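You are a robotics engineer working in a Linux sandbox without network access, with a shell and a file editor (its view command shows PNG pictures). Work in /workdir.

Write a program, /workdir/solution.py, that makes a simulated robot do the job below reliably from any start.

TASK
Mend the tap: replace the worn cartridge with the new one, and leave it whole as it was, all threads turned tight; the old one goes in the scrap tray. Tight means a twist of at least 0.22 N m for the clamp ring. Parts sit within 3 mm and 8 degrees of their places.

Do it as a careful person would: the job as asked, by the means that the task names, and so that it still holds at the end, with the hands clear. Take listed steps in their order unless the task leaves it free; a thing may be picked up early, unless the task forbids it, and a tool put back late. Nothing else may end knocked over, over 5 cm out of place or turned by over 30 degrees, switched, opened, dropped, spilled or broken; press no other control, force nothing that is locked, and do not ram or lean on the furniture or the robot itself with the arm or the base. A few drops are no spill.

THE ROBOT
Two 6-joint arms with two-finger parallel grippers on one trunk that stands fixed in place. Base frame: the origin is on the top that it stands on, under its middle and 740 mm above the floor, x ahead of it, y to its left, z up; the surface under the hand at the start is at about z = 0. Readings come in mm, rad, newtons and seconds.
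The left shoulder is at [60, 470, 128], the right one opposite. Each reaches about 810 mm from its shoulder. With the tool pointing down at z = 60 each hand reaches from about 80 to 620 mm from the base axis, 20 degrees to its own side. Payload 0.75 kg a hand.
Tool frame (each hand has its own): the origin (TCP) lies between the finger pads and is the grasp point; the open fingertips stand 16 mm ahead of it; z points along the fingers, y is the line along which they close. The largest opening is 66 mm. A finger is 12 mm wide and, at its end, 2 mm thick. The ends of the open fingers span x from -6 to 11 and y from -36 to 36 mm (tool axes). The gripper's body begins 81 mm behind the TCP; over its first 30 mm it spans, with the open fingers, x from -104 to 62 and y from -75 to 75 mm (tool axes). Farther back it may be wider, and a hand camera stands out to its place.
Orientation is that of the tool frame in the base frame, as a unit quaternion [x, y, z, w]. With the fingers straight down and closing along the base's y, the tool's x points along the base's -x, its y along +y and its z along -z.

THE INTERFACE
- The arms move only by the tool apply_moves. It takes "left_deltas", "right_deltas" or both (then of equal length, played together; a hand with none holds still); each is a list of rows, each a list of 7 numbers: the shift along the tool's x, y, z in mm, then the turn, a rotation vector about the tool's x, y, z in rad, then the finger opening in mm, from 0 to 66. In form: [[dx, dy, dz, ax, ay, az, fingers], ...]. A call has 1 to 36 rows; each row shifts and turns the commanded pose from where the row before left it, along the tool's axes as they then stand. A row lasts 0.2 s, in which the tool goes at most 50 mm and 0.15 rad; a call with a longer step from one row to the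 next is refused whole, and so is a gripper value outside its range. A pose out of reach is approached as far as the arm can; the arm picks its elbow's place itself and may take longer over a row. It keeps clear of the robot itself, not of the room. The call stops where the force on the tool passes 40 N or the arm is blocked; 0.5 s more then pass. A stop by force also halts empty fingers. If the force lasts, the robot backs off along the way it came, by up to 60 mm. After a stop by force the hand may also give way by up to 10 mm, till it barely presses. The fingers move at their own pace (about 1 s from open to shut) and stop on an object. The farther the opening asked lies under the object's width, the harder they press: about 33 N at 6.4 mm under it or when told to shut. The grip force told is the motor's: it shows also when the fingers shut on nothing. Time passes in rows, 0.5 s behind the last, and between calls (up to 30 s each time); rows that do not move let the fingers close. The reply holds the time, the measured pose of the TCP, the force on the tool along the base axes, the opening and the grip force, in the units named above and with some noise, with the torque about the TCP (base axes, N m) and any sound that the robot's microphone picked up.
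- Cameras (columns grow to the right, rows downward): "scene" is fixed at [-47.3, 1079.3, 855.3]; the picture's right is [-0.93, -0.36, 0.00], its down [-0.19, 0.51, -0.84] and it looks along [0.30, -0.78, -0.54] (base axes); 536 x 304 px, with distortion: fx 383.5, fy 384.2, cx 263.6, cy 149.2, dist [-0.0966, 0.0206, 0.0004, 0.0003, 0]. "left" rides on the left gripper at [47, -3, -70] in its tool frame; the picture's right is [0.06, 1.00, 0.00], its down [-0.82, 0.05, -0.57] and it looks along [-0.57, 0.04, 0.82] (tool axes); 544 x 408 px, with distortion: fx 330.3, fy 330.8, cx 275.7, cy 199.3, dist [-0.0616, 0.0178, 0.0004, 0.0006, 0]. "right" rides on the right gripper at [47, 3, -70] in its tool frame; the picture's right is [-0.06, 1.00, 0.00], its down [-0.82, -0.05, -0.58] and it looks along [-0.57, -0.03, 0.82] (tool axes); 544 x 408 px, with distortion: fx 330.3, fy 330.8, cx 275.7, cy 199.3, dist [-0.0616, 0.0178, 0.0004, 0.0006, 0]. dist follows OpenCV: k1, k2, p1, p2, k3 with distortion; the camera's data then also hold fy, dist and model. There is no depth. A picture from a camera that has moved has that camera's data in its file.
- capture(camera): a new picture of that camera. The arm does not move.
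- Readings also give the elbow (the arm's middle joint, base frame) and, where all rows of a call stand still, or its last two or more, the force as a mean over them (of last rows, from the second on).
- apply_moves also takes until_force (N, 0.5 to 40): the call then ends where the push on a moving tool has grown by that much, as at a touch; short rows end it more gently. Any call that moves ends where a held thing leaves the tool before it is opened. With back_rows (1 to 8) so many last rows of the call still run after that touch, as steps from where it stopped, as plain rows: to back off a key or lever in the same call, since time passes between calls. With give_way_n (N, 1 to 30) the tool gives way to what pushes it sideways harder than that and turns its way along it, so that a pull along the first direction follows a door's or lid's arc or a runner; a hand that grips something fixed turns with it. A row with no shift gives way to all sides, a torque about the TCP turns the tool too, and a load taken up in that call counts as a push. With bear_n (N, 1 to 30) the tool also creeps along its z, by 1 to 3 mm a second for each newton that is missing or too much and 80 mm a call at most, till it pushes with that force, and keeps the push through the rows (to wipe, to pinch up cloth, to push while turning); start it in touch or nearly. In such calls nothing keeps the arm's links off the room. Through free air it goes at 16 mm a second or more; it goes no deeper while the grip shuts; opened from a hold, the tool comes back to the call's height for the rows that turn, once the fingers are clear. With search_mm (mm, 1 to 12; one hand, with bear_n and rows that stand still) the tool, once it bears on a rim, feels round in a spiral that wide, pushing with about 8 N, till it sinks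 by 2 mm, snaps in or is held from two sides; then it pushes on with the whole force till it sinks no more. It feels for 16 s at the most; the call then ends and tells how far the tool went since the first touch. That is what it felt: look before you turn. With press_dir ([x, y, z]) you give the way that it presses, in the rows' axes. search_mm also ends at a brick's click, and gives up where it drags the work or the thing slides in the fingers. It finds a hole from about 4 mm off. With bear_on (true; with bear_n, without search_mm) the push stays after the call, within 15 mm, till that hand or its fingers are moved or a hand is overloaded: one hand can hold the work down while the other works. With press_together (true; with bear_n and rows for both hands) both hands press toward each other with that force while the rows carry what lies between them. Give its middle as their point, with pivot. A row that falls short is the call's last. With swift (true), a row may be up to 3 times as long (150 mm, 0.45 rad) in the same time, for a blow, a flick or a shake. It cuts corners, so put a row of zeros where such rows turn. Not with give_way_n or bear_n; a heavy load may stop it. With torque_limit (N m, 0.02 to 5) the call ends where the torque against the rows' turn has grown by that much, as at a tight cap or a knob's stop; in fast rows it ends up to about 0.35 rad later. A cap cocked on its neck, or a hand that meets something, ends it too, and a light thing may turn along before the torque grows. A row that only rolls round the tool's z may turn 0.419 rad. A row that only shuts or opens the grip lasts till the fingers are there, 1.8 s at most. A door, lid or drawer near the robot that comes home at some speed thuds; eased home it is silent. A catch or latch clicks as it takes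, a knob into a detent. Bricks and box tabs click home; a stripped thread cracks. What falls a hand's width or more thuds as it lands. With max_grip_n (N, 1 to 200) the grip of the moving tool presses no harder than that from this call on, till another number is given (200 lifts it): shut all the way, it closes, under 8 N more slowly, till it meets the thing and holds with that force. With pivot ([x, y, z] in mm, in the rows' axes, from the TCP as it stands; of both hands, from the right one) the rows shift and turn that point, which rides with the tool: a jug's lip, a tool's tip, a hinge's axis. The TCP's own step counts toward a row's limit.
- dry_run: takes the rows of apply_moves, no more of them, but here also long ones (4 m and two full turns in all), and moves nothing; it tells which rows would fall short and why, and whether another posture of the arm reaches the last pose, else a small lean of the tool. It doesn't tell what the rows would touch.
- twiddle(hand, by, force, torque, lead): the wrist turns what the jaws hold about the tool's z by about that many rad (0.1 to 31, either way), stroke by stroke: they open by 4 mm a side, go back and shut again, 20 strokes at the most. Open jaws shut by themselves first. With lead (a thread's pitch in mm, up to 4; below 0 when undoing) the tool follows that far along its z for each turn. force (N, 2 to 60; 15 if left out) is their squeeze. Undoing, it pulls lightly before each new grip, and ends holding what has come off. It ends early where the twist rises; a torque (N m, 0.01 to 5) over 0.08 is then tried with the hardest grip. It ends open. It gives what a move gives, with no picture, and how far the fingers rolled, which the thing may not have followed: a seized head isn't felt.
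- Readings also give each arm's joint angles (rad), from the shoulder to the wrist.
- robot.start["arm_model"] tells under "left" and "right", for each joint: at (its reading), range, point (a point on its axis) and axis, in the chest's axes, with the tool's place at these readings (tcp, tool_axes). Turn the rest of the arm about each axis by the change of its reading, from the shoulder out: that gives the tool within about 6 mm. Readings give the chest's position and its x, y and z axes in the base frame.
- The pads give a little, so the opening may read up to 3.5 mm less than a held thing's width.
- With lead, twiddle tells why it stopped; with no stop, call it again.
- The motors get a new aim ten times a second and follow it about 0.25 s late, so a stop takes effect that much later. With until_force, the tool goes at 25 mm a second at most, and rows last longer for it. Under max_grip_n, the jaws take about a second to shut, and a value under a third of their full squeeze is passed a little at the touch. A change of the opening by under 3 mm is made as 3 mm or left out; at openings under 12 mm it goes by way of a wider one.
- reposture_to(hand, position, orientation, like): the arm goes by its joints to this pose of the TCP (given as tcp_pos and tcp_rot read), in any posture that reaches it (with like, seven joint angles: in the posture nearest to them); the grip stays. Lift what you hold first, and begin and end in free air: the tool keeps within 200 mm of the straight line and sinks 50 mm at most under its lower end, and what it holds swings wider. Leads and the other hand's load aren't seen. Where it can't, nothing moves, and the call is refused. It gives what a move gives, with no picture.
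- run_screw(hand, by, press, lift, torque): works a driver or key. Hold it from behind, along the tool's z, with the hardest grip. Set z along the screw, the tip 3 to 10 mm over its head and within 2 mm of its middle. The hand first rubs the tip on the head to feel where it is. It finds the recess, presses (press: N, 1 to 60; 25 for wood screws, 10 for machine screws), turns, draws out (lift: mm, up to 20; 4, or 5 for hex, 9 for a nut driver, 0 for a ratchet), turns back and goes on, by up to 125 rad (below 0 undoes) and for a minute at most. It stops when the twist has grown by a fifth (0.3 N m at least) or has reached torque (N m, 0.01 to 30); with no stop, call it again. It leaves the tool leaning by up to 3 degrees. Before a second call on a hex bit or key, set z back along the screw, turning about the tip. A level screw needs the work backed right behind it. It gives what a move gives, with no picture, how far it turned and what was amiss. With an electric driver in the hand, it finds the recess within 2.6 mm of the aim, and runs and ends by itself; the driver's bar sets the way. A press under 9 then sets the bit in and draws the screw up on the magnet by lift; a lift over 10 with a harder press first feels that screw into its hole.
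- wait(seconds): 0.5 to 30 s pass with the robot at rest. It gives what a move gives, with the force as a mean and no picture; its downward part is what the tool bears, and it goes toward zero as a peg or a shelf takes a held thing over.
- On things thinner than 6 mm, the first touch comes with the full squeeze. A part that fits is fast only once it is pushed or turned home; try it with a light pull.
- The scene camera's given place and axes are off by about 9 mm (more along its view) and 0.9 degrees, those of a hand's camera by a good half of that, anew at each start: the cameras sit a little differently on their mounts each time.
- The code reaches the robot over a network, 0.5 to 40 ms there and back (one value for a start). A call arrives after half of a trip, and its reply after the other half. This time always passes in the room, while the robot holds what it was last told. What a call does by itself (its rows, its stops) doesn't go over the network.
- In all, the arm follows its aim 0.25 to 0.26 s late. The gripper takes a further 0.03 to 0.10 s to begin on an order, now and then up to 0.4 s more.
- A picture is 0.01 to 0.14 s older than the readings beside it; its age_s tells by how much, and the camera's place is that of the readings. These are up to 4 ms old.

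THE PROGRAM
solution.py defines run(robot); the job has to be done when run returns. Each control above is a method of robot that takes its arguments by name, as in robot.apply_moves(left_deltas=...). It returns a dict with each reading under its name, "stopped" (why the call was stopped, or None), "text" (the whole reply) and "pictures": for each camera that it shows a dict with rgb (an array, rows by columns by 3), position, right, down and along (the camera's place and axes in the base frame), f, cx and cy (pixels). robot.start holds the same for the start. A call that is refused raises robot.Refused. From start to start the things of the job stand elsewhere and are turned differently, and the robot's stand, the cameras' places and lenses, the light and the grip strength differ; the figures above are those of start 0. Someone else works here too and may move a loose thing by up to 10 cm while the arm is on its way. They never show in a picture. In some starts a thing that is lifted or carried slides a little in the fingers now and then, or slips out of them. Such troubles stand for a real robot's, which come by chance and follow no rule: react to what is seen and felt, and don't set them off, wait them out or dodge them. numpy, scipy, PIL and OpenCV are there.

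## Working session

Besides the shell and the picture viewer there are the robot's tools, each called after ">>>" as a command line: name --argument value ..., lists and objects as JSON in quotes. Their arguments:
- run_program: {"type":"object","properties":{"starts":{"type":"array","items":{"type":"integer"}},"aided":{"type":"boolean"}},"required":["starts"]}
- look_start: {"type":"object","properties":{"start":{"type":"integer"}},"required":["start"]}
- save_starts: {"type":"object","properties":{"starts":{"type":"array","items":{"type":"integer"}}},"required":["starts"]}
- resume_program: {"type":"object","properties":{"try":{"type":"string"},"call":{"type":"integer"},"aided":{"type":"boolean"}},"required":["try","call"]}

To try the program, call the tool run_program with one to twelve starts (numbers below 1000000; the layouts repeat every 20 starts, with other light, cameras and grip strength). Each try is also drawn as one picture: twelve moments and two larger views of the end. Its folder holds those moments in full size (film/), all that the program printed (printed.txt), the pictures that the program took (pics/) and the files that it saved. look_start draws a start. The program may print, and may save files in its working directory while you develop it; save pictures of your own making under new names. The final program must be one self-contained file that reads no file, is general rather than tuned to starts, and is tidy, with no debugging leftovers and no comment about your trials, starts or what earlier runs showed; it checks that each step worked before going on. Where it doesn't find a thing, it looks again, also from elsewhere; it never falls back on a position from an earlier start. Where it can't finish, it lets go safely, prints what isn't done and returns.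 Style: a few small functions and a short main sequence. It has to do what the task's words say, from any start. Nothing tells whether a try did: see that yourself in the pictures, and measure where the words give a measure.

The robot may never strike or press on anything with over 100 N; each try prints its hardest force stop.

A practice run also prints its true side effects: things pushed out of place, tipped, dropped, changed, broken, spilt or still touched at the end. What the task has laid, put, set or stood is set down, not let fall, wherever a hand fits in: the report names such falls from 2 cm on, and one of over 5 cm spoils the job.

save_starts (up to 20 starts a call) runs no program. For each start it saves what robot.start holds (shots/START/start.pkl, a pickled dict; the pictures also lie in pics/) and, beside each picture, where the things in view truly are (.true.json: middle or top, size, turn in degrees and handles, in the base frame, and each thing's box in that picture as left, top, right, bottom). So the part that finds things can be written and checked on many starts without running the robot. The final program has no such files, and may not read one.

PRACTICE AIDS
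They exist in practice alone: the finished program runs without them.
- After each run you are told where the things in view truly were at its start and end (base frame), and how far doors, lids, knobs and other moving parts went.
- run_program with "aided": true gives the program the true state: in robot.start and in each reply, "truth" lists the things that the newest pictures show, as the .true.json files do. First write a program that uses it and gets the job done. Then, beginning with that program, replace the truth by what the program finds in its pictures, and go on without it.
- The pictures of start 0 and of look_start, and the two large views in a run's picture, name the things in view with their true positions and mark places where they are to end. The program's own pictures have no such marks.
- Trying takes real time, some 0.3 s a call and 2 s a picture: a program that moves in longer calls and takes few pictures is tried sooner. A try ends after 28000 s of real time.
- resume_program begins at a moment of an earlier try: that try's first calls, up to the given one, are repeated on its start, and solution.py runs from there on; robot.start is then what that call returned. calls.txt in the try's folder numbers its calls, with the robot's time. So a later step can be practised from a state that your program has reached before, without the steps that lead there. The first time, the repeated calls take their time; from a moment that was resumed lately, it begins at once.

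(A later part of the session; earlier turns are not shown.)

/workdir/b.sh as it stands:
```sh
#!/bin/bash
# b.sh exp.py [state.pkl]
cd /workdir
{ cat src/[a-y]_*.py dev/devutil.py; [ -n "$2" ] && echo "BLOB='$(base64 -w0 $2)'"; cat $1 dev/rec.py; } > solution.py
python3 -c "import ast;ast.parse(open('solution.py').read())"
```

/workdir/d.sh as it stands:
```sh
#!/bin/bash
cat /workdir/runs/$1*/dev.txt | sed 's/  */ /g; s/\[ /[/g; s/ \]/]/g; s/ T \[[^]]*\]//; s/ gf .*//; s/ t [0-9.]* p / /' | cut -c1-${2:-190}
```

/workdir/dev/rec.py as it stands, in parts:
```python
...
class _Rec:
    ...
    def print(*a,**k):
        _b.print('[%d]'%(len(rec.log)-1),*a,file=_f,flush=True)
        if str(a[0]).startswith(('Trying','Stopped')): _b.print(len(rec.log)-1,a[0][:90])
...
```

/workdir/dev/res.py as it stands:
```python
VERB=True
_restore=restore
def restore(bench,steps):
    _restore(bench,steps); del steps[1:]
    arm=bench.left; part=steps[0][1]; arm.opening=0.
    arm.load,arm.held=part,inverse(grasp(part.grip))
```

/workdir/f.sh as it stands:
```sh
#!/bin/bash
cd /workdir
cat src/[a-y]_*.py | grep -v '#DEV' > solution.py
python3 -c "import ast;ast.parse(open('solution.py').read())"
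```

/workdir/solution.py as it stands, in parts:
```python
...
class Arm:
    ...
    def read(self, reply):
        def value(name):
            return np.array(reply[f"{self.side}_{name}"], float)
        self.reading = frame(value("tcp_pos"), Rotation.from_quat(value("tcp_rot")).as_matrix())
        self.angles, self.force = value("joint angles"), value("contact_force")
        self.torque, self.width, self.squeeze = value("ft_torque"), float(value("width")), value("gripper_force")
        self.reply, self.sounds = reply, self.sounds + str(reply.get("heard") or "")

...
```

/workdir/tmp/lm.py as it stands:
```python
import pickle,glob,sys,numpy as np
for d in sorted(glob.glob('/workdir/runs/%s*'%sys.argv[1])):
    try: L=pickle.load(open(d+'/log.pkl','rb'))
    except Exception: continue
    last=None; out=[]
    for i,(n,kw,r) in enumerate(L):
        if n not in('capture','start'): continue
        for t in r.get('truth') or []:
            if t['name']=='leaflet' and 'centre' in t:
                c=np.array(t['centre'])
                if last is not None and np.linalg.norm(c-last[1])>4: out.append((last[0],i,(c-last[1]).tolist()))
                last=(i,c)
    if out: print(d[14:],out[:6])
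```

```bash
cd /workdir && cp dev/res.py dev/res_old.py; for p in "069_start424 75 110" "069_start427 464 495" "066_start226 433 462"; do set -- $p; echo == $1; ./d.sh $1 150 | awk -F'[][]' -v a=$2 -v b=$3 '$2>=a && $2<=b' | head -60; done; python3 tmp/lm.py 069; python3 tmp/lm.py 066
```

```text
== 069_start424
[75] KEEP 75
[75] BRING shroud to_table
[80] locate shroud l 0.52 [-0. 0.8 91.5] tilt [1.7 -0.4] ERR [0.6 0.6 -0.5] yaw 0 | true tilt 0 
[84] settle 2 [-0.36 -0.67 -1.11] [0.1 0.02 -0.13]
[85] locate shroud l 0.45 [1. 1.1 91.9] tilt [0.1 -0.2] ERR [1. 1. -0.1] yaw 0 | true tilt 0 
[87] held shroud l 0.47 [0.1 0.1 91.8] tilt [-0.2 -0.] ERR [-0. 0.1 -0.2] yaw 0 | true tilt 0 hand [1.3 -0. 33.9]
[88] !! pop
[88] lift l [1.17 -1.51 197.23] tilt [1.6 1.06] yaw -0.1 F [0.1 -1. -6.1] w 48.2
[89] held shroud l 0.51 [-0.9 -0.6 163.5] tilt [0.8 -1.5] ERR [-0.5 -0.2 -0.5] yaw -0 | true tilt 2 hand [1.4 -0. 33.8]
[90] lift l [0.9 -1.42 209.61] tilt [1.72 1.07] yaw -0.2 F [0.4 -0.8 -6.8] w 48.2
[91] held shroud l 0.51 [-1.1 -0.4 175.9] tilt [0.8 -1.6] ERR [-0.8 -0. -0.1] yaw -0 | true tilt 2 hand [1.4 -0. 33.7]
[92] easiest 0 0
[93] DROP shroud [8.8 50.48 214.61]
[94] !! thud
[95] !! thud, thud
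[95] Trying again: the shroud is slipping from the fingers.
[95] BRING shroud to_table
[100] search [-0.19 -0.19 -0.18 -0.18 -0.12 -0.07 0.01 -0.05 -0.09 -0.2 -0.13 -0.11 -0.12 -0.11 -0.15 -0.11 0.08 0.28 0.16 0.16 0.08 0.07 0.07 0.07]
[100] search 89 shroud l 0.28 [13. 11.6 39.2] tilt [0.2 57.3] ERR [395.1 -2175.4 754.2] yaw 0 | true tilt 90 
[102] search [-0.43 -0.42 -0.42 -0.42 -0.29 -0.08 -0.34 -0.34 -0.3 -0.27 -0.25 -0.25 -0.4 -0.39 -0.41 -0.42 0.05 -0.06 -0.32 0. -0.28 -0.27 -0.24 -0.2
[102] search 89 shroud l 0.05 [-31.1 53.8 39.2] tilt [54.5 -17.8] ERR [372.7 -2163.3 754.2] yaw 0 | true tilt 90 
[104] search [-0.18 -0.18 -0.17 -0.18 -0.02 -0.35 -0.04 -0.08 -0.05 -0.04 -0.05 -0.05 -0.21 -0.21 -0.2 -0.2 -0.29 0.01 -0.06 -0.25 -0.43 -0.45 -0.06 -
[104] search 179 shroud l -0.04 [109.6 187. 46.] tilt [0. -0.] ERR [491.6 -2023. 738.] yaw 0 | true tilt 90 
[106] search [-0.26 -0.17 -0.18 -0.17 0.3 0.06 0.03 0.11 0.01 -0.01 0. -0.03 -0.13 -0.12 -0.14 -0.13 0.08 0.14 0.08 0.22 0.05 0.06 0.01 0.06]
[106] search 89 shroud l 0.30 [-180.4 -116.4 25.2] tilt [56.7 -8.4] ERR [224.4 -2329.8 740.2] yaw 0 | true tilt 90 
== 069_start427
[464] locate new l 0.58 [-0.3 -0.1 92.1] tilt [0.2 0.1] ERR [0.3 -0.1 0.4] yaw 1 | true tilt 0 
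[464] KEEP 464
[464] BRING ring to_tap
[468] locate ring l 0.63 [61.4 130.8 0.] tilt [0. -0.] ERR [0.4 0.8 0.] yaw 0 | true tilt 0 
[469] grip [0. 0.] 0.0
[470] easiest 0 0
[472] locate ring l 0.45 [60.9 131.1 1.2] tilt [0. -0.] ERR [-0.1 1.1 1.2] yaw 0 | true tilt 0 
[473] settle 1 [-0.16 -0.38 1.23] [0.02 -0.21 -0.13]
[474] locate ring l 0.56 [60.7 131.4 0.6] tilt [-0. -0.] ERR [-0.3 1.4 0.6] yaw 0 | true tilt 0 
[476] held ring l 0.54 [61. 131.4 0.6] tilt [-0.1 -0.1] ERR [-0.1 1.3 0.6] yaw 0 | true tilt 0 hand [2.6 -0.1 25.4]
[478] DROP ring [17.12 34.55 207.39]
[480] Trying again: the ring is slipping from the fingers.
[480] BRING ring to_tap
[485] locate ring l 0.13 [-19.9 -13.8 129.7] tilt [27.9 17.9] ERR [-46.6 -78.5 118.6] yaw 0 | true tilt 26 
[487] locate ring l 0.01 [-3.9 2.1 116.] tilt [-0. -0.] ERR [-38.9 -67.9 108.] yaw 0 | true tilt 26 
[487] search [0. 0. -0. -0. -0.26 -0.26 -0.14 -0.25 -0.11 -0.15 -0.18 -0.09 -0.65 -0.67 -0.67 -0.63 -0.4 -0.47 -0.48 -0.44 -0.48 -0.46 -0.46 -0.46]
[487] search 0 ring l 0.00 [40.4 81.6 -0.] tilt [0. 0.] ERR [5.4 11.6 -8.] yaw 0 | true tilt 26 
[489] locate ring l -0.13 [5.9 -3.8 116.] tilt [-0. -0.] ERR [-29.1 -73.8 108.] yaw 0 | true tilt 26 
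[489] search [-0.24 -0.24 -0.24 -0.23 0.12 0.2 0.19 0.09 0.14 0.14 -0.06 -0.05 -0.14 -0.13 -0.14 -0.14 0.1 0.14 0.08 0.17 -0.48 0.01 -0.47 -0.53]
[489] search 179 ring l 0.14 [15. 58.5 34.] tilt [0. 0.] ERR [-20. -11.5 -8.] yaw -0 | true tilt 26 
[491] locate ring l -0.13 [2.2 -10. 116.] tilt [0. 0.] 
[491] search [-0.47 -0.29 -0.31 -0.3 -0.23 0. -0.23 -0.05 -0.28 -0.56 -0.1 -0.26 -0.85 -0.81 -0.79 -0.26 -0.03 0.12 -0.05 0.12 -0.64 -0.82 -0.09 -0.66
[491] search 89 ring l 0.12 [15.4 -66.8 36.1] tilt [0.2 57.3] 
[493] locate ring l -0.19 [2.6 7.3 116.] tilt [0. 0.] ERR [-32.4 -62.7 108.] yaw 0 | true tilt 26 
[493] search [0.36 0.36 0.35 0.36 0.28 0.26 0.25 0.19 0.29 0.3 0.28 0.29 -0.71 -0.71 -0.71 -0.7 0.11 0.03 0.02 -0.5 -0.46 -0.47 -0.48 -0.55]
[493] search 0 ring l 0.36 [37.7 74.6 -0.] tilt [-0. 0.] ERR [2.7 4.6 -8.] yaw -0 | true tilt 26 
[495] search [0.26 0.26 0.25 0.25 0.17 0.19 0.18 0.15 0.24 0.24 0.23 0.23 -0.17 -0.17 -0.19 -0.15 0.1 0.07 -0.01 0.03 -0.6 -0.62 -0.01 -0.01]
[495] search 0 ring l 0.26 [41.8 79.8 -0.] tilt [-0. 0.] ERR [6.8 9.8 -8.] yaw 0 | true tilt 26 
== 066_start226
[433] locate new l 0.58 [-0.7 -0.3 93.4] tilt [-0.3 0.] ERR [-0.4 -0.3 1.7] yaw 1 | true tilt 0 
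[433] KEEP 433
[433] BRING ring to_tap
[437] locate ring l 0.68 [59.8 129.2 0.] tilt [-0. 0.] ERR [-1.2 0.2 0.] yaw 0 | true tilt 0 
[438] grip [0. 0.] 0.0
[439] easiest 0 0
[441] locate ring l 0.55 [59.8 129. 0.4] tilt [-0. 0.] ERR [-1.2 -0. 0.4] yaw 0 | true tilt 0 
[442] settle 1 [-0.36 0.88 1.52] [-0.29 0.21 0.45]
[443] locate ring l 0.54 [60. 129.1 0.1] tilt [-0. 0.] ERR [-1. 0.1 0.1] yaw 0 | true tilt 0 
[445] held ring l 0.55 [59.9 128.1 0.3] tilt [0.2 0.4] ERR [-1. 0.2 0.3] yaw 0 | true tilt 0 hand [2.8 -0.2 24.2]
[447] DROP ring [20.57 41.13 206.18]
[448] !! thud
[449] !! thud, thud
[449] Trying again: the ring is slipping from the fingers.
[449] BRING ring to_tap
[454] locate ring l -0.24 [21.4 35.8 194.3] tilt [0.1 0.2] 
[454] search [-0.56 -0.55 -0.55 -0.55 -0.52 -0.42 -0.47 -0.36 -0.33 -0.33 -0.52 -0.32]
[454] search 179 ring l -0.32 [6.5 -7.1 34.] tilt [0. 0.] 
[456] locate ring l -0.32 [10. 37.6 194.3] tilt [0.1 0.2] 
[456] search [-0.65 -0.6 -0.6 -0.6 -0.39 -0.36 -0.39 -0.34 -0.4 -0.39 -0.41 -0.41]
[456] search 179 ring l -0.39 [40.7 4.6 34.] tilt [0. -0.] 
[458] locate ring l -0.36 [21.1 40.2 194.3] tilt [0.1 0.2] 
[458] search [-0.41 -0.41 -0.31 -0.41 -0.22 -0.28 -0.11 -0.19 -0.33 -0.18 -0.42 -0.18]
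[458] search 179 ring l -0.18 [195. 242.9 34.] tilt [0. -0.] 
[460] locate ring l -0.36 [15.5 48.4 194.3] tilt [0.1 0.2] 
[460] search [-0.73 -0.73 -0.73 -0.74 -0.61 -0.19 -0.56 -0.26 -0.59 -0.61 -0.6 -0.61]
[460] search 90 ring l -0.19 [-80.3 117.6 22.1] tilt [4.4 57.1] 
[462] locate ring l -0.35 [25.8 40.3 194.3] tilt [0.1 0.2] 
[462] search [-0.31 -0.32 -0.31 -0.32 -0.09 -0.43 -0.05 -0.16 -0.5 -0.17 -0.16 -0.17]
[462] search 89 ring l -0.05 [81.1 -27.8 22.1] tilt [-57.3 0.7] 
069_start424 [(143, 145, [42.0, -28.0, 0.0]), (151, 153, [77.0, -34.0, 0.0]), (165, 167, [29.0, 7.0, 0.0]), (222, 224, [11.0, -1.0, 0.0])]
069_start427 [(123, 127, [9.0, -3.0, 0.0]), (525, 527, [5.0, -2.0, 0.0]), (629, 633, [6.0, -3.0, 0.0]), (726, 728, [8.0, -7.0, 0.0]), (832, 834, [6.0, -3.0, 0.0])]
069_start436 [(200, 202, [17.0, -1.0, 0.0])]
066_start202 [(677, 679, [16.0, -3.0, 1.0]), (679, 684, [-4.0, -1.0, -1.0]), (684, 686, [81.0, -11.0, 0.0]), (823, 825, [14.0, -4.0, 3.0]), (825, 827, [-4.0, 0.0, -3.0])]
066_start226 [(505, 507, [5.0, -1.0, 0.0]), (507, 512, [-251.0, -154.0, -17.0]), (524, 526, [4.0, 4.0, -2.0]), (526, 528, [8.0, -1.0, -3.0]), (536, 538, [10.0, -2.0, -3.0]), (538, 540, [12.0, 0.0, -2.0])]
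```

```bash
cd /workdir && ./b.sh dev/res.py runs/069_start424/keep_75.pkl && echo ok
```

```text
ok
```

>>> resume_program --try "069_start424" --call 95 --aided true

```text
start 424: the program ran to its end; ended at 1773 s after 361 calls; force stops 0; side effects: monobloc dome on the floor; picture: runs/070_start424/film.png
truly, at the start (base frame, mm): new cartridge middle [386.0, -22.0, 33.0], turned -117.0 degrees; tap lever middle [170.0, 100.0, 157.0], turned -90.0 degrees; chrome shroud middle [200.0, 100.0, 115.0], turned -90.0 degrees; scrap tray top [179.0, -80.0, 4.0], turned 32.0 degrees; leaflet middle [408.0, 370.0, 133.0], turned -99.0 degrees; scrap tray middle [179.0, -80.0, 13.0], turned 32.0 degrees
truly, at the end (base frame, mm): tap lever middle [140.0, 229.0, 18.0], turned -90.0 degrees; clamp ring middle [200.0, 100.0, 115.0], turned -90.0 degrees; scrap tray top [179.0, -80.0, 4.0], turned 32.0 degrees; leaflet middle [408.0, 370.0, 133.0], turned -99.0 degrees; scrap tray middle [179.0, -80.0, 13.0], turned 32.0 degrees
27 Trying again: the left hand does not find the shroud.
72 Trying again: the right hand does not find the shroud.
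110 Trying again: the left hand does not find the shroud.
156 Trying again: the right hand does not find the shroud.
191 Trying again: the left hand does not find the shroud.
237 Trying again: the right hand does not find the shroud.
276 Trying again: the left hand does not find the shroud.
322 Trying again: the right hand does not find the shroud.
358 Trying again: the left hand does not find the shroud.
358 Stopped, as the shroud could not be brought to its place. Not done:
```

```bash
cd /workdir && python3 tmp/lm.py 070; ./b.sh dev/res.py runs/066_start226/keep_433.pkl && echo ok
```

```text
ok
```

>>> resume_program --try "066_start226" --call 449 --aided true

```text
start 226: the program ran to its end; ended at 2629 s after 390 calls; force stops 0; side effects: monobloc nut on the floor; picture: runs/071_start226/film.png
truly, at the start (base frame, mm): new cartridge middle [121.0, -149.0, 33.0], turned 149.0 degrees; tap lever middle [270.0, 100.0, 157.0], turned -90.0 degrees; chrome shroud middle [300.0, 100.0, 115.0], turned -90.0 degrees; scrap tray top [253.0, -135.0, 4.0], turned 100.0 degrees; scrap tray middle [253.0, -135.0, 13.0], turned 100.0 degrees; leaflet middle [596.0, 342.0, 133.0], turned -77.0 degrees
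truly, at the end (base frame, mm): tap lever middle [239.0, 228.0, 18.0], turned -89.0 degrees; chrome shroud middle [273.0, 314.0, 23.0], turned 17.0 degrees; worn cartridge middle [254.0, -138.0, 37.0], turned -90.0 degrees; scrap tray top [253.0, -135.0, 4.0], turned 100.0 degrees; scrap tray middle [253.0, -135.0, 13.0], turned 100.0 degrees; leaflet middle [596.0, 342.0, 133.0], turned -77.0 degrees
41 Trying again: the left hand does not find the ring.
80 Trying again: the right hand does not find the ring.
127 Trying again: the left hand does not find the ring.
166 Trying again: the right hand does not find the ring.
214 Trying again: the left hand does not find the ring.
253 Trying again: the right hand does not find the ring.
301 Trying again: the left hand does not find the ring.
340 Trying again: the right hand does not find the ring.
387 Trying again: the left hand does not find the ring.
387 Stopped, as the ring could not be brought to its place. Not done:
```

```bash
cd /workdir && python3 tmp/lm.py 071; ./b.sh dev/res.py runs/069_start430/keep_285.pkl && echo ok; for p in "069_start430 295 330" "069_start229 340 370" "069_start423 295 325"; do set -- $p; echo == $1; ./d.sh $1 150 | grep -v 'search \[' | awk -F'[][]' -v a=$2 -v b=$3 '$2>=a && $2<=b' | head -40; done
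```

```text
ok
== 069_start430
[297] settle 3 [-0.34 1.08 -0.65] [0.22 0.17 -0.03]
[298] locate new l 0.64 [-6. -118.5 -0.4] tilt [0. 0.] ERR [-1.4 -1.1 -0.2] yaw 0 | true tilt 0 
[300] held new l 0.55 [-4.9 -118.3 0.2] tilt [0.1 0.1] ERR [-0.3 -0.9 0.5] yaw -1 | true tilt 0 hand [3.7 -0.1 63.3]
[302] DROP new [0.94 -36.16 201.26]
[303] !! thud
[304] Trying again: the new cartridge is slipping from the fingers.
[304] BRING new cartridge to_tap
[309] locate new l -0.08 [1.9 1.7 116.1] tilt [-9. -6.4] ERR [15.2 70. 130.5] yaw 180 | true tilt 86 
[311] locate new l -0.12 [-9.4 -3.8 110.] tilt [0. 0.] ERR [9.5 69.1 125.3] yaw 139 | true tilt 86 
[311] search 89 new l 0.33 [-8.4 -103.4 15.1] tilt [-25.1 51.5] ERR [-3. -1.5 -1.4] yaw -54 | true tilt 86 
[313] search 89 new l 0.31 [-7.5 -103. 15.1] tilt [-21. 53.3] ERR [0.3 -0. -1.4] yaw 10 | true tilt 86 
[314] grip [3.14 1.17] 294.3
[315] easiest 0 294
[315] room lever 65.83614869261096 [65.84]
[315] room shroud 65.83614869261096 [65.84]
[315] room ring 65.83614869261096 [65.84]
[315] room worn cartridge 65.83614869261096 [65.84]
[315] room new cartridge 65.83614869261096 [65.84]
[317] locate new l 0.31 [-6.4 -107.5 12.1] tilt [-24.4 51.8] ERR [-0.5 -5.4 -4.4] yaw 138 | true tilt 86 
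[318] !! stopped in row 5 (left hand): the force on the tool passed its limit at 40 N (the readings are from after the 
[318] Trying again: the hand does not get to the new cartridge.
[318] BRING new cartridge to_tap
[322] search 90 new l 0.42 [-8.8 -103. 15.1] tilt [-23.7 52.2] ERR [-2.6 -0.7 -1.4] yaw 34 | true tilt 86 
[324] search 90 new l 0.32 [-7.9 -102.5 15.1] tilt [-20.3 53.6] ERR [0.4 0.6 -1.4] yaw 111 | true tilt 86 
[325] grip [3.14 1.47] 294.5
[326] easiest 0 294
[326] room lever 57.88464124591792 [57.88]
[326] room shroud 57.88464124591792 [57.88]
[326] room ring 57.88464124591792 [57.88]
[326] room worn cartridge 57.88464124591792 [57.88]
[326] room new cartridge 57.88464124591792 [57.88]
[328] locate new l 0.36 [-6.5 -104.4 12.3] tilt [-25.6 51.3] ERR [-1.4 -2.7 -4.2] yaw -177 | true tilt 86 
[330] !! stopped in row 6 (left hand): the force on the tool passed its limit at 40 N (the readings are from after the 
[330] Trying again: the hand does not get to the new cartridge.
[330] BRING new cartridge to_tap
== 069_start229
[340] locate new l 0.59 [-180.3 -110.2 -1.2] tilt [0. -0.] ERR [-1.7 0.1 -0.9] yaw 0 | true tilt 0 
[342] held new l 0.58 [-180.8 -109.9 -2.] tilt [-0.5 -0.5] ERR [-1.4 0.2 -1.7] yaw 0 | true tilt 0 hand [2.9 0.2 63.9]
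[344] DROP new [-79.67 -47.52 201.89]
[345] !! thud
[346] Trying again: the new cartridge is slipping from the fingers.
[346] BRING new cartridge to_tap
[351] search 90 new l 0.29 [-70. 4.4 15.1] tilt [12.5 -55.9] ERR [-2.8 -1. 2.6] yaw 84 | true tilt 90 
[353] search 89 new l 0.38 [-70.9 6. 15.1] tilt [13. -55.8] ERR [-3.4 0.6 2.6] yaw 123 | true tilt 90 
[354] grip [0. -1.17] 159.4
[355] easiest 0 159
[355] room lever 10.257868755209163 [10.26]
[355] room shroud 10.257868755209163 [10.26]
[355] room ring 10.257868755209163 [10.26]
[355] room worn cartridge 10.257868755209163 [10.26]
[355] room new cartridge 10.257868755209163 [10.26]
[359] locate new l 0.23 [-69.5 4.9 15.8] tilt [11.7 -56.1] ERR [-2.7 -0.6 3.3] yaw 100 | true tilt 90 
[363] locate new l 0.23 [-70.3 5.5 15.1] tilt [13. -55.8] ERR [-2.8 0.1 2.6] yaw 143 | true tilt 90 
[367] locate new l 0.23 [-69.9 5.6 14.8] tilt [12.5 -55.9] ERR [-2.6 0.1 2.3] yaw 158 | true tilt 90 
[370] !! stopped in row 2 (left hand): the force on the tool passed its limit at 43 N (the readings are from after the 
[370] Trying again: the hand does not get to the new cartridge.
[370] BRING new cartridge to_tap
== 069_start423
[295] locate ring l 0.56 [63.1 130. 0.4] tilt [0. 0.] ERR [-0.9 1. 0.4] yaw 0 | true tilt 0 
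[297] held ring l 0.58 [63.6 129.7 0.3] tilt [-0.1 0.1] ERR [-1.5 0.8 0.3] yaw 0 | true tilt 0 hand [2.5 -0.1 25.8]
[299] DROP ring [38.54 83.93 207.8]
[301] Trying again: the ring is slipping from the fingers.
[301] BRING ring to_tap
[306] search 179 ring l 0.34 [46.4 78.4 34.] tilt [0. 0.] ERR [1.4 5.4 -8.] yaw -0 | true tilt 152 
[308] search 179 ring l 0.28 [50.2 87.4 34.] tilt [-0. -0.] ERR [5.2 14.4 -8.] yaw -0 | true tilt 152 
[309] grip [1.05 2.44] 196.4
[310] easiest 0 196
[310] room lever -5.698889297366556 [-5.7]
[310] room shroud -5.698889297366556 [-5.7]
[310] room ring -5.698889297366556 [-5.7]
[310] room worn cartridge -5.698889297366556 [-5.7]
[310] room new cartridge -5.698889297366556 [-5.7]
[313] locate ring l 0.13 [51. 79.4 35.2] tilt [-0. -0.] ERR [6. 6.4 -6.8] yaw -0 | true tilt 152 
[313] Trying again: the ring is no longer where it was.
[313] BRING ring to_tap
[317] search 179 ring l 0.36 [48.4 80.5 34.] tilt [0. -0.] ERR [3.4 7.5 -8.] yaw 0 | true tilt 152 
[319] search 179 ring l 0.31 [50.7 86.3 34.] tilt [-0. -0.] ERR [5.7 13.3 -8.] yaw 0 | true tilt 152 
[320] grip [2.36 2.74] 221.7
[321] easiest 0 222
[321] room lever -7.631915375703404 [-7.63]
[321] room shroud -7.631915375703404 [-7.63]
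[321] room ring -7.631915375703404 [-7.63]
[321] room worn cartridge -7.631915375703404 [-7.63]
[321] room new cartridge -7.631915375703404 [-7.63]
[324] locate ring l 0.20 [46.6 78.4 32.] tilt [0. 0.] ERR [1.6 5.4 -10.] yaw 0 | true tilt 152 
```

>>> resume_program --try "069_start430" --call 304 --aided true

```text
start 430: the program ran to its end; ended at 769 s after 145 calls; force stops 9, the hardest at 52 N; side effects: none; picture: runs/072_start430/film.png
truly, at the start (base frame, mm): new cartridge middle [245.0, -16.0, 33.0], turned -164.0 degrees; tap lever middle [220.0, 100.0, 157.0], turned -90.0 degrees; chrome shroud middle [250.0, 100.0, 115.0], turned -90.0 degrees; scrap tray top [156.0, -208.0, 4.0], turned -62.0 degrees; leaflet middle [547.0, 250.0, 133.0], turned -94.0 degrees; scrap tray middle [156.0, -208.0, 13.0], turned -62.0 degrees
truly, at the end (base frame, mm): new cartridge middle [213.0, 21.0, 15.0], turned 32.0 degrees; tap lever middle [189.0, 227.0, 18.0], turned -89.0 degrees; clamp ring middle [190.0, 315.0, 17.0], turned -163.0 degrees; chrome shroud middle [281.0, 296.0, 23.0], turned 18.0 degrees; worn cartridge middle [156.0, -208.0, 37.0], turned -88.0 degrees; scrap tray top [156.0, -208.0, 4.0], turned -62.0 degrees; scrap tray middle [156.0, -208.0, 13.0], turned -62.0 degrees; leaflet middle [547.0, 250.0, 133.0], turned -94.0 degrees
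19 Trying again: the hand does not get to the new cartridge.
34 Trying again: the hand does not get to the new cartridge.
51 Trying again: the hand does not get to the new cartridge.
65 Trying again: the hand does not get to the new cartridge.
81 Trying again: the hand does not get to the new cartridge.
94 Trying again: the hand does not get to the new cartridge.
113 Trying again: the hand does not get to the new cartridge.
127 Trying again: the hand does not get to the new cartridge.
142 Trying again: the hand does not get to the new cartridge.
142 Stopped, as the new cartridge could not be brought to its place. Not done:
```

```bash
cd /workdir; ./d.sh 072_start430 170 | grep -v 'search \[' | grep -v room | head -70; ./d.sh 069_start430 170 | grep -v 'search \[' | grep -v room | awk -F'[][]' '$2>=330' | head -80
```

```text
[0] KEEP 285
[0] BRING new cartridge to_tap
[5] locate new l -0.08 [-0.6 -1.3 130.6] tilt [-11.6 -0.5] ERR [11.2 70.5 144.9] yaw 177 | true tilt 86 
[7] locate new l -0.13 [-9.4 1.2 110.] tilt [0. 0.] ERR [9.5 72.3 125.3] yaw -140 | true tilt 86 
[7] search 90 new l 0.33 [-8.9 -103.6 15.1] tilt [-24.9 51.6] ERR [-3.3 -1.7 -1.4] yaw 163 | true tilt 86 
[9] search 89 new l 0.33 [-6.8 -102.5 15.1] tilt [-24. 52.] ERR [-0.7 -0.3 -1.4] yaw -78 | true tilt 86 
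[10] grip [3.14 1.99] 194.0
[11] easiest 0 194
[13] locate new l 0.34 [-8.1 -103.6 12.8] tilt [-24.6 51.8] ERR [-2.3 -1.6 -3.7] yaw -50 | true tilt 86 
[17] locate new l 0.34 [-7.4 -103.8 13.3] tilt [-24.9 51.6] ERR [-1.9 -1.8 -3.2] yaw -84 | true tilt 86 
[19] !! stopped in row 2 (left hand): the force on the tool passed its limit at 47 N (the readings are from after the 
[19] Trying again: the hand does not get to the new cartridge.
[19] BRING new cartridge to_tap
[24] search 90 new l 0.39 [-8.2 -103.6 15.1] tilt [-24.3 51.9] ERR [-2.3 -1.5 -1.4] yaw 70 | true tilt 86 
[26] search 90 new l 0.30 [-7.9 -102.2 15.1] tilt [-21.3 53.2] ERR [-0.3 0.6 -1.4] yaw 62 | true tilt 86 
[27] grip [3.14 2.27] 221.9
[29] easiest 1 294
[31] locate new l 0.34 [-7.3 -104.8 12.8] tilt [-25.3 51.4] ERR [-2. -2.9 -3.7] yaw 113 | true tilt 86 
[34] !! stopped in row 3 (left hand): the force on the tool passed its limit at 52 N (the readings are from after the 
[34] Trying again: the hand does not get to the new cartridge.
[34] BRING new cartridge to_tap
[39] search 90 new l 0.40 [-22.1 -108.8 15.1] tilt [-30.6 48.4] ERR [-2.8 -1.7 1.6] yaw 161 | true tilt 90 
[41] search 90 new l 0.30 [-23. -107.4 15.1] tilt [-30.5 48.5] ERR [-3.7 -0.3 1.6] yaw -144 | true tilt 90 
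[42] grip [3.14 1.71] 162.9
[43] easiest 0 163
[45] locate new l 0.35 [-22.1 -108.5 14.1] tilt [-30.6 48.4] ERR [-2.8 -1.4 0.6] yaw -131 | true tilt 90 
[49] locate new l 0.35 [-20.9 -109.4 13.4] tilt [-30.8 48.3] ERR [-1.8 -2.4 -0.1] yaw -97 | true tilt 90 
[51] !! stopped in row 2 (left hand): the force on the tool passed its limit at 40 N (the readings are from after the 
[51] Trying again: the hand does not get to the new cartridge.
[51] BRING new cartridge to_tap
[56] search 90 new l 0.39 [-21.7 -108.5 15.1] tilt [-30.8 48.3] ERR [-2.6 -1.5 1.6] yaw 122 | true tilt 90 
[58] search 90 new l 0.31 [-22.1 -107.7 15.1] tilt [-30.7 48.4] ERR [-2.9 -0.6 1.6] yaw 119 | true tilt 90 
[59] grip [3.14 1.43] 169.6
[60] easiest 0 170
[62] locate new l 0.37 [-20.6 -109.1 14.] tilt [-31. 48.2] ERR [-1.6 -2.1 0.5] yaw 106 | true tilt 90 
[65] !! stopped in row 3 (left hand): the force on the tool passed its limit at 40 N (the readings are from after the 
[65] Trying again: the hand does not get to the new cartridge.
[65] BRING new cartridge to_tap
[70] search 90 new l 0.41 [-22.5 -109.1 15.1] tilt [-30.8 48.3] ERR [-3.3 -2. 1.6] yaw -174 | true tilt 90 
[72] search 89 new l 0.32 [-22.7 -107.2 15.1] tilt [-30.9 48.2] ERR [-3.6 -0.3 1.6] yaw -80 | true tilt 90 
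[73] grip [3.14 1.99] 193.7
[74] easiest 0 194
[76] locate new l 0.34 [-21.7 -108.8 12.8] tilt [-30.5 48.5] ERR [-2.4 -1.7 -0.7] yaw -140 | true tilt 90 
[80] locate new l 0.35 [-21.6 -108.3 13.9] tilt [-30.8 48.3] ERR [-2.5 -1.3 0.4] yaw -153 | true tilt 90 
[81] !! stopped in row 2 (left hand): the force on the tool passed its limit at 40 N (the readings are from after the 
[81] Trying again: the hand does not get to the new cartridge.
[81] BRING new cartridge to_tap
[86] search 90 new l 0.41 [-21.9 -110.4 15.1] tilt [-30.5 48.5] ERR [-2.6 -3.3 1.6] yaw -143 | true tilt 90 
[88] search 89 new l 0.31 [-22.2 -107.2 15.1] tilt [-30.5 48.5] ERR [-2.9 -0.1 1.6] yaw 30 | true tilt 90 
[89] grip [3.14 2.27] 221.9
[91] easiest 1 241
[93] locate new l 0.40 [-21.8 -108.4 15.3] tilt [-30.8 48.3] ERR [-2.6 -1.3 1.8] yaw -14 | true tilt 90 
[94] !! stopped in row 9 (left hand): the force on the tool passed its limit at 43 N (the readings are from after the 
[94] Trying again: the hand does not get to the new cartridge.
[94] BRING new cartridge to_tap
[99] search 90 new l 0.40 [-22. -108.9 15.1] tilt [-30.7 48.4] ERR [-2.7 -1.8 1.6] yaw -119 | true tilt 90 
[101] search 89 new l 0.30 [-22.2 -107.4 15.1] tilt [-30.2 48.7] ERR [-2.7 -0.2 1.6] yaw 57 | true tilt 90 
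[102] grip [3.14 2.27] 221.9
[104] easiest 1 263
[106] locate new l 0.34 [-21.6 -108.9 12.8] tilt [-30.8 48.3] ERR [-2.5 -1.9 -0.7] yaw 60 | true tilt 90 
[110] locate new l 0.35 [-20.8 -109.1 13.5] tilt [-31. 48.2] ERR [-1.8 -2.1 0.] yaw 45 | true tilt 90 
[113] !! stopped in row 2 (left hand): the force on the tool passed its limit at 40 N (the readings are from after the 
[113] Trying again: the hand does not get to the new cartridge.
[113] BRING new cartridge to_tap
[118] search 89 new l 0.41 [-21.7 -109. 15.1] tilt [-30.8 48.3] ERR [-2.6 -1.9 1.6] yaw 79 | true tilt 90 
[120] search 89 new l 0.31 [-21.8 -107.2 15.1] tilt [-31. 48.2] ERR [-2.8 -0.2 1.6] yaw 50 | true tilt 90 
[121] grip [3.14 2.27] 221.9
[123] easiest 1 270
[125] locate new l 0.36 [-21.1 -109.7 13.7] tilt [-30.6 48.4] ERR [-1.9 -2.6 0.2] yaw 144 | true tilt 90 
[127] !! stopped in row 4 (left hand): the force on the tool passed its limit at 40 N (the readings are from after the 
[330] !! stopped in row 6 (left hand): the force on the tool passed its limit at 40 N (the readings are from after the 
[330] Trying again: the hand does not get to the new cartridge.
[330] BRING new cartridge to_tap
[335] search 89 new l 0.42 [-27.7 -111.3 15.1] tilt [-11.3 56.2] ERR [-2.3 -1.7 -0.4] yaw -97 | true tilt 86 
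[337] search 89 new l 0.29 [-27.6 -111.7 15.1] tilt [-7.4 56.8] ERR [0.1 -1.7 -0.4] yaw -172 | true tilt 86 
[338] grip [3.14 1.77] 201.4
[339] easiest 0 201
[341] locate new l 0.38 [-27.6 -111.9 12.8] tilt [-12.2 56.] ERR [-2.7 -2.5 -2.7] yaw -73 | true tilt 86 
[345] locate new l 0.33 [-27.5 -111.1 14.5] tilt [-11.8 56.1] ERR [-2.3 -1.5 -1.] yaw -74 | true tilt 86 
[347] !! stopped in row 2 (left hand): the force on the tool passed its limit at 40 N (the readings are from after the 
[347] Trying again: the hand does not get to the new cartridge.
[347] BRING new cartridge to_tap
[351] search 90 new l 0.43 [-27.7 -111.3 15.1] tilt [-11.3 56.2] ERR [-2.2 -1.7 -0.4] yaw 116 | true tilt 86 
[353] search 90 new l 0.29 [-26.7 -111.8 15.1] tilt [-8.5 56.7] ERR [0.4 -1.9 -0.4] yaw 53 | true tilt 86 
[354] grip [3.14 1.17] 294.3
[355] easiest 0 294
[357] locate new l 0.35 [-25.5 -115.6 12.8] tilt [-12.9 55.8] ERR [-1. -6.2 -2.7] yaw 38 | true tilt 86 
[358] !! stopped in row 7 (left hand): the force on the tool passed its limit at 40 N (the readings are from after the 
[358] Trying again: the hand does not get to the new cartridge.
[358] BRING new cartridge to_tap
[362] search 90 new l 0.44 [-27.7 -111.2 15.1] tilt [-10.9 56.2] ERR [-2.1 -1.5 -0.4] yaw 95 | true tilt 86 
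[364] search 90 new l 0.31 [-27.5 -111.4 15.1] tilt [-7.5 56.8] ERR [0.2 -1.5 -0.4] yaw 156 | true tilt 86 
[365] grip [3.14 1.47] 294.5
[366] easiest 0 294
[368] locate new l 0.33 [-27.1 -111.3 13.1] tilt [-12.5 55.9] ERR [-2.4 -1.9 -2.4] yaw 138 | true tilt 86 
[372] locate new l 0.35 [-26.9 -112.2 14.4] tilt [-11.4 56.2] ERR [-1.5 -2.6 -1.1] yaw 105 | true tilt 86 
[375] !! stopped in row 2 (left hand): the force on the tool passed its limit at 45 N (the readings are from after the 
[375] Trying again: the hand does not get to the new cartridge.
[375] BRING new cartridge to_tap
[380] search 89 new l 0.45 [-27.3 -110.7 15.1] tilt [-11.6 56.1] ERR [-2. -1.2 -0.4] yaw -56 | true tilt 86 
[382] search 89 new l 0.29 [-27.2 -111.3 15.1] tilt [-7.6 56.8] ERR [0.4 -1.3 -0.4] yaw -132 | true tilt 86 
[383] grip [3.14 1.77] 301.4
[384] easiest 0 301
[386] locate new l 0.37 [-27.3 -112.1 13.2] tilt [-12.2 56.] ERR [-2.4 -2.6 -2.3] yaw -81 | true tilt 86 
[390] locate new l 0.32 [-27.2 -110.9 14.4] tilt [-11.9 56.] ERR [-2.1 -1.4 -1.1] yaw -62 | true tilt 86 
[392] !! stopped in row 2 (left hand): the force on the tool passed its limit at 42 N (the readings are from after the 
[392] Trying again: the hand does not get to the new cartridge.
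[392] BRING new cartridge to_tap
[396] search 90 new l 0.44 [-27.7 -111.4 15.1] tilt [-11.1 56.2] ERR [-2.1 -1.8 -0.4] yaw 100 | true tilt 86 
[398] search 89 new l 0.29 [-26.7 -111.3 15.1] tilt [-10.6 56.3] ERR [-0.8 -1.6 -0.4] yaw -165 | true tilt 86 
[399] grip [3.14 1.17] 394.3
[400] easiest 0 394
[402] locate new l 0.36 [-27. -116.2 12.2] tilt [-11.1 56.2] ERR [-1.5 -6.6 -3.3] yaw -141 | true tilt 86 
[403] !! stopped in row 7 (left hand): the force on the tool passed its limit at 40 N (the readings are from after the 
[403] Trying again: the hand does not get to the new cartridge.
[403] BRING new cartridge to_tap
[407] search 90 new l 0.45 [-27.7 -111.2 15.1] tilt [-11.1 56.2] ERR [-2.1 -1.6 -0.4] yaw 49 | true tilt 86 
[409] search 89 new l 0.29 [-27.3 -110.7 15.1] tilt [-8.2 56.7] ERR [-0.1 -0.7 -0.4] yaw -37 | true tilt 86 
[410] grip [3.14 1.47] 394.5
[411] easiest 0 394
[413] locate new l 0.34 [-27.5 -113.1 12.7] tilt [-11.7 56.1] ERR [-2.3 -3.6 -2.8] yaw -48 | true tilt 86 
[417] locate new l 0.38 [-27.1 -112.3 14.5] tilt [-11.5 56.1] ERR [-1.7 -2.7 -1.] yaw -74 | true tilt 86 
[418] !! stopped in row 2 (left hand): the force on the tool passed its limit at 40 N (the readings are from after the 
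[418] Trying again: the hand does not get to the new cartridge.
[418] Stopped, as the new cartridge could not be brought to its place. Not done: seat the new cartridge; screw the clamp ring tight; refit the shroud; refit the lever; ch
```

View /workdir/runs/072_start430/film.png

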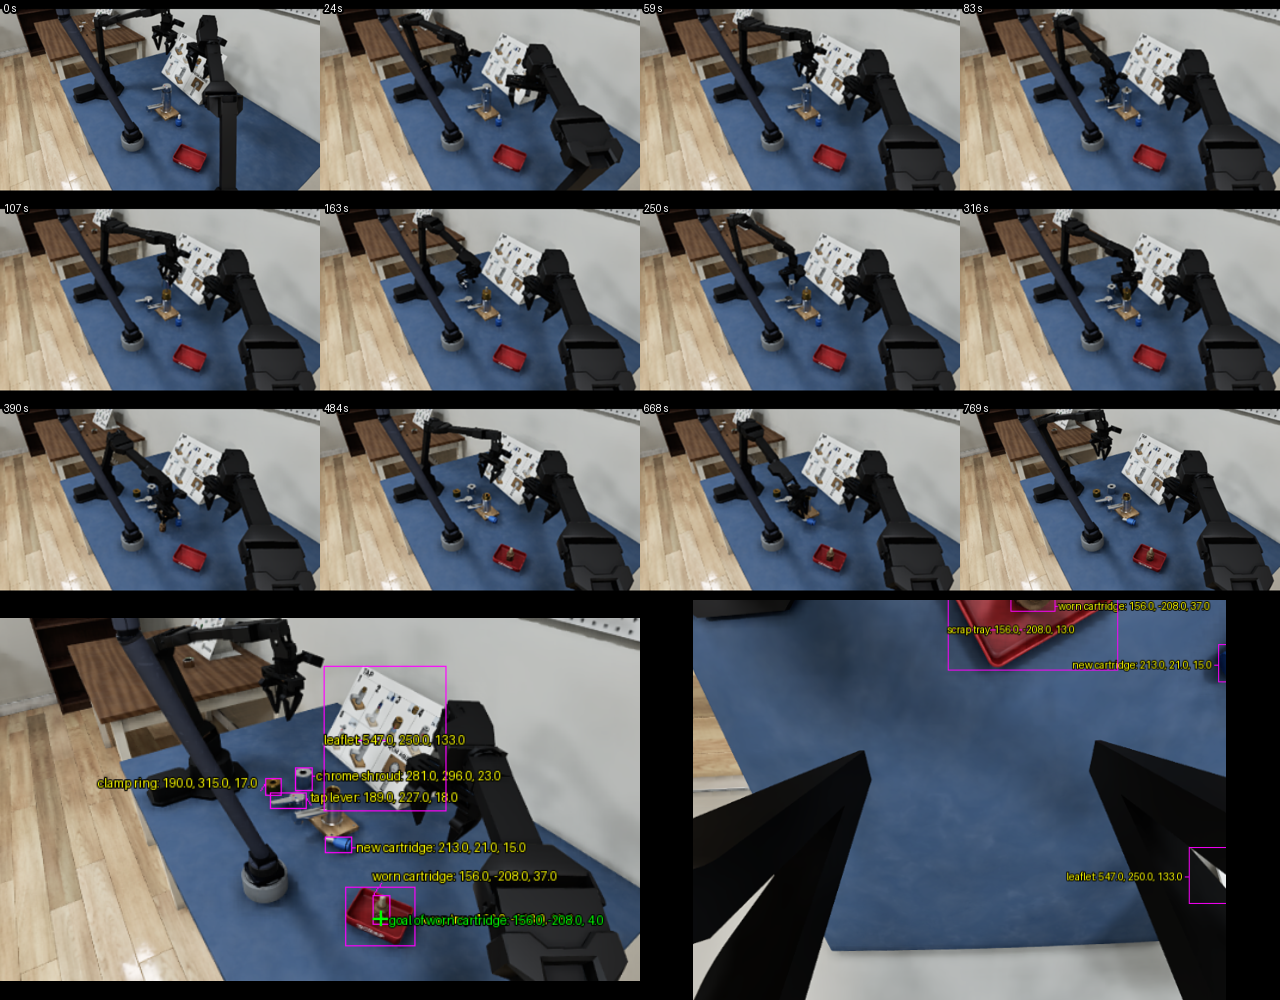

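```bash
cd /workdir && ./d.sh 072_start430 170 | grep 'room new'; ./b.sh dev/res.py runs/069_start229/keep_326.pkl && echo ok
```

```text
[11] room new cartridge 10.532122944221584 [10.53]
[29] room new cartridge 58.76631757657195 [58.77]
[43] room new cartridge 7.6185139264500386 [7.62]
[60] room new cartridge 17.339274600245744 [17.34]
[74] room new cartridge 10.431325818354374 [10.43]
[91] room new cartridge 48.468044270287486 [48.47]
[104] room new cartridge 7.618511365691205 [7.62]
[123] room new cartridge 17.339246065207107 [17.34]
[137] room new cartridge 10.431344301514727 [10.43]
ok
```

>>> resume_program --try "069_start229" --call 346 --aided true

```text
start 229: the program ran to its end; ended at 868 s after 144 calls; force stops 2, the hardest at 40 N; side effects: none; picture: runs/073_start229/film.png
truly, at the start (base frame, mm): new cartridge middle [172.0, -9.0, 33.0], turned 156.0 degrees; tap lever middle [320.0, 100.0, 157.0], turned -90.0 degrees; chrome shroud middle [350.0, 100.0, 115.0], turned -90.0 degrees; scrap tray top [293.0, -173.0, 4.0], turned 176.0 degrees; scrap tray middle [293.0, -173.0, 13.0], turned 176.0 degrees; leaflet middle [683.0, 271.0, 133.0], turned -92.0 degrees
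truly, at the end (base frame, mm): new cartridge middle [290.0, 73.0, 14.0], turned 13.0 degrees; tap lever middle [289.0, 230.0, 18.0], turned -91.0 degrees; clamp ring middle [412.0, 230.0, 17.0], turned 178.0 degrees; chrome shroud middle [321.0, 319.0, 23.0], turned -90.0 degrees; worn cartridge middle [290.0, -174.0, 37.0], turned -90.0 degrees; scrap tray top [293.0, -173.0, 4.0], turned 176.0 degrees; scrap tray middle [293.0, -173.0, 13.0], turned 176.0 degrees
18 Trying again: the new cartridge is no longer where it was.
35 Trying again: the new cartridge is no longer where it was.
58 Trying again: the hand does not get to the new cartridge.
70 Trying again: the new cartridge is no longer where it was.
83 Trying again: the new cartridge is no longer where it was.
102 Trying again: the hand does not get to the new cartridge.
115 Trying again: the new cartridge is no longer where it was.
128 Trying again: the new cartridge is no longer where it was.
141 Trying again: the new cartridge is no longer where it was.
141 Stopped, as the new cartridge could not be brought to its place. Not done:
```

```bash
cd /workdir && ./f.sh && cp solution.py tmp/solution_074.py && rm -rf tmp/src_074 && cp -r src tmp/src_074 && awk 'length>115' solution.py; wc -l solution.py; grep -n 'DEV\|VERB\|report(\|truth\|open(' solution.py; python3 -m pyflakes solution.py 2>&1 | head; python3 - <<'E'
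import ast,re,collections
s=open('/workdir/solution.py').read()
t=ast.parse(s)
names=[n.name for n in ast.walk(t) if isinstance(n,(ast.FunctionDef,ast.ClassDef))]
print([n for n in names if len(re.findall(r'\b%s\b'%n,s))<2])
print(max((n.end_lineno-n.lineno+1,n.name) for n in ast.walk(t) if isinstance(n,ast.FunctionDef)), len(names))
E
```

```text
1592 solution.py
python3.13: No module named pyflakes
['run', '__post_init__']
(33, 'fit_shape') 172
```

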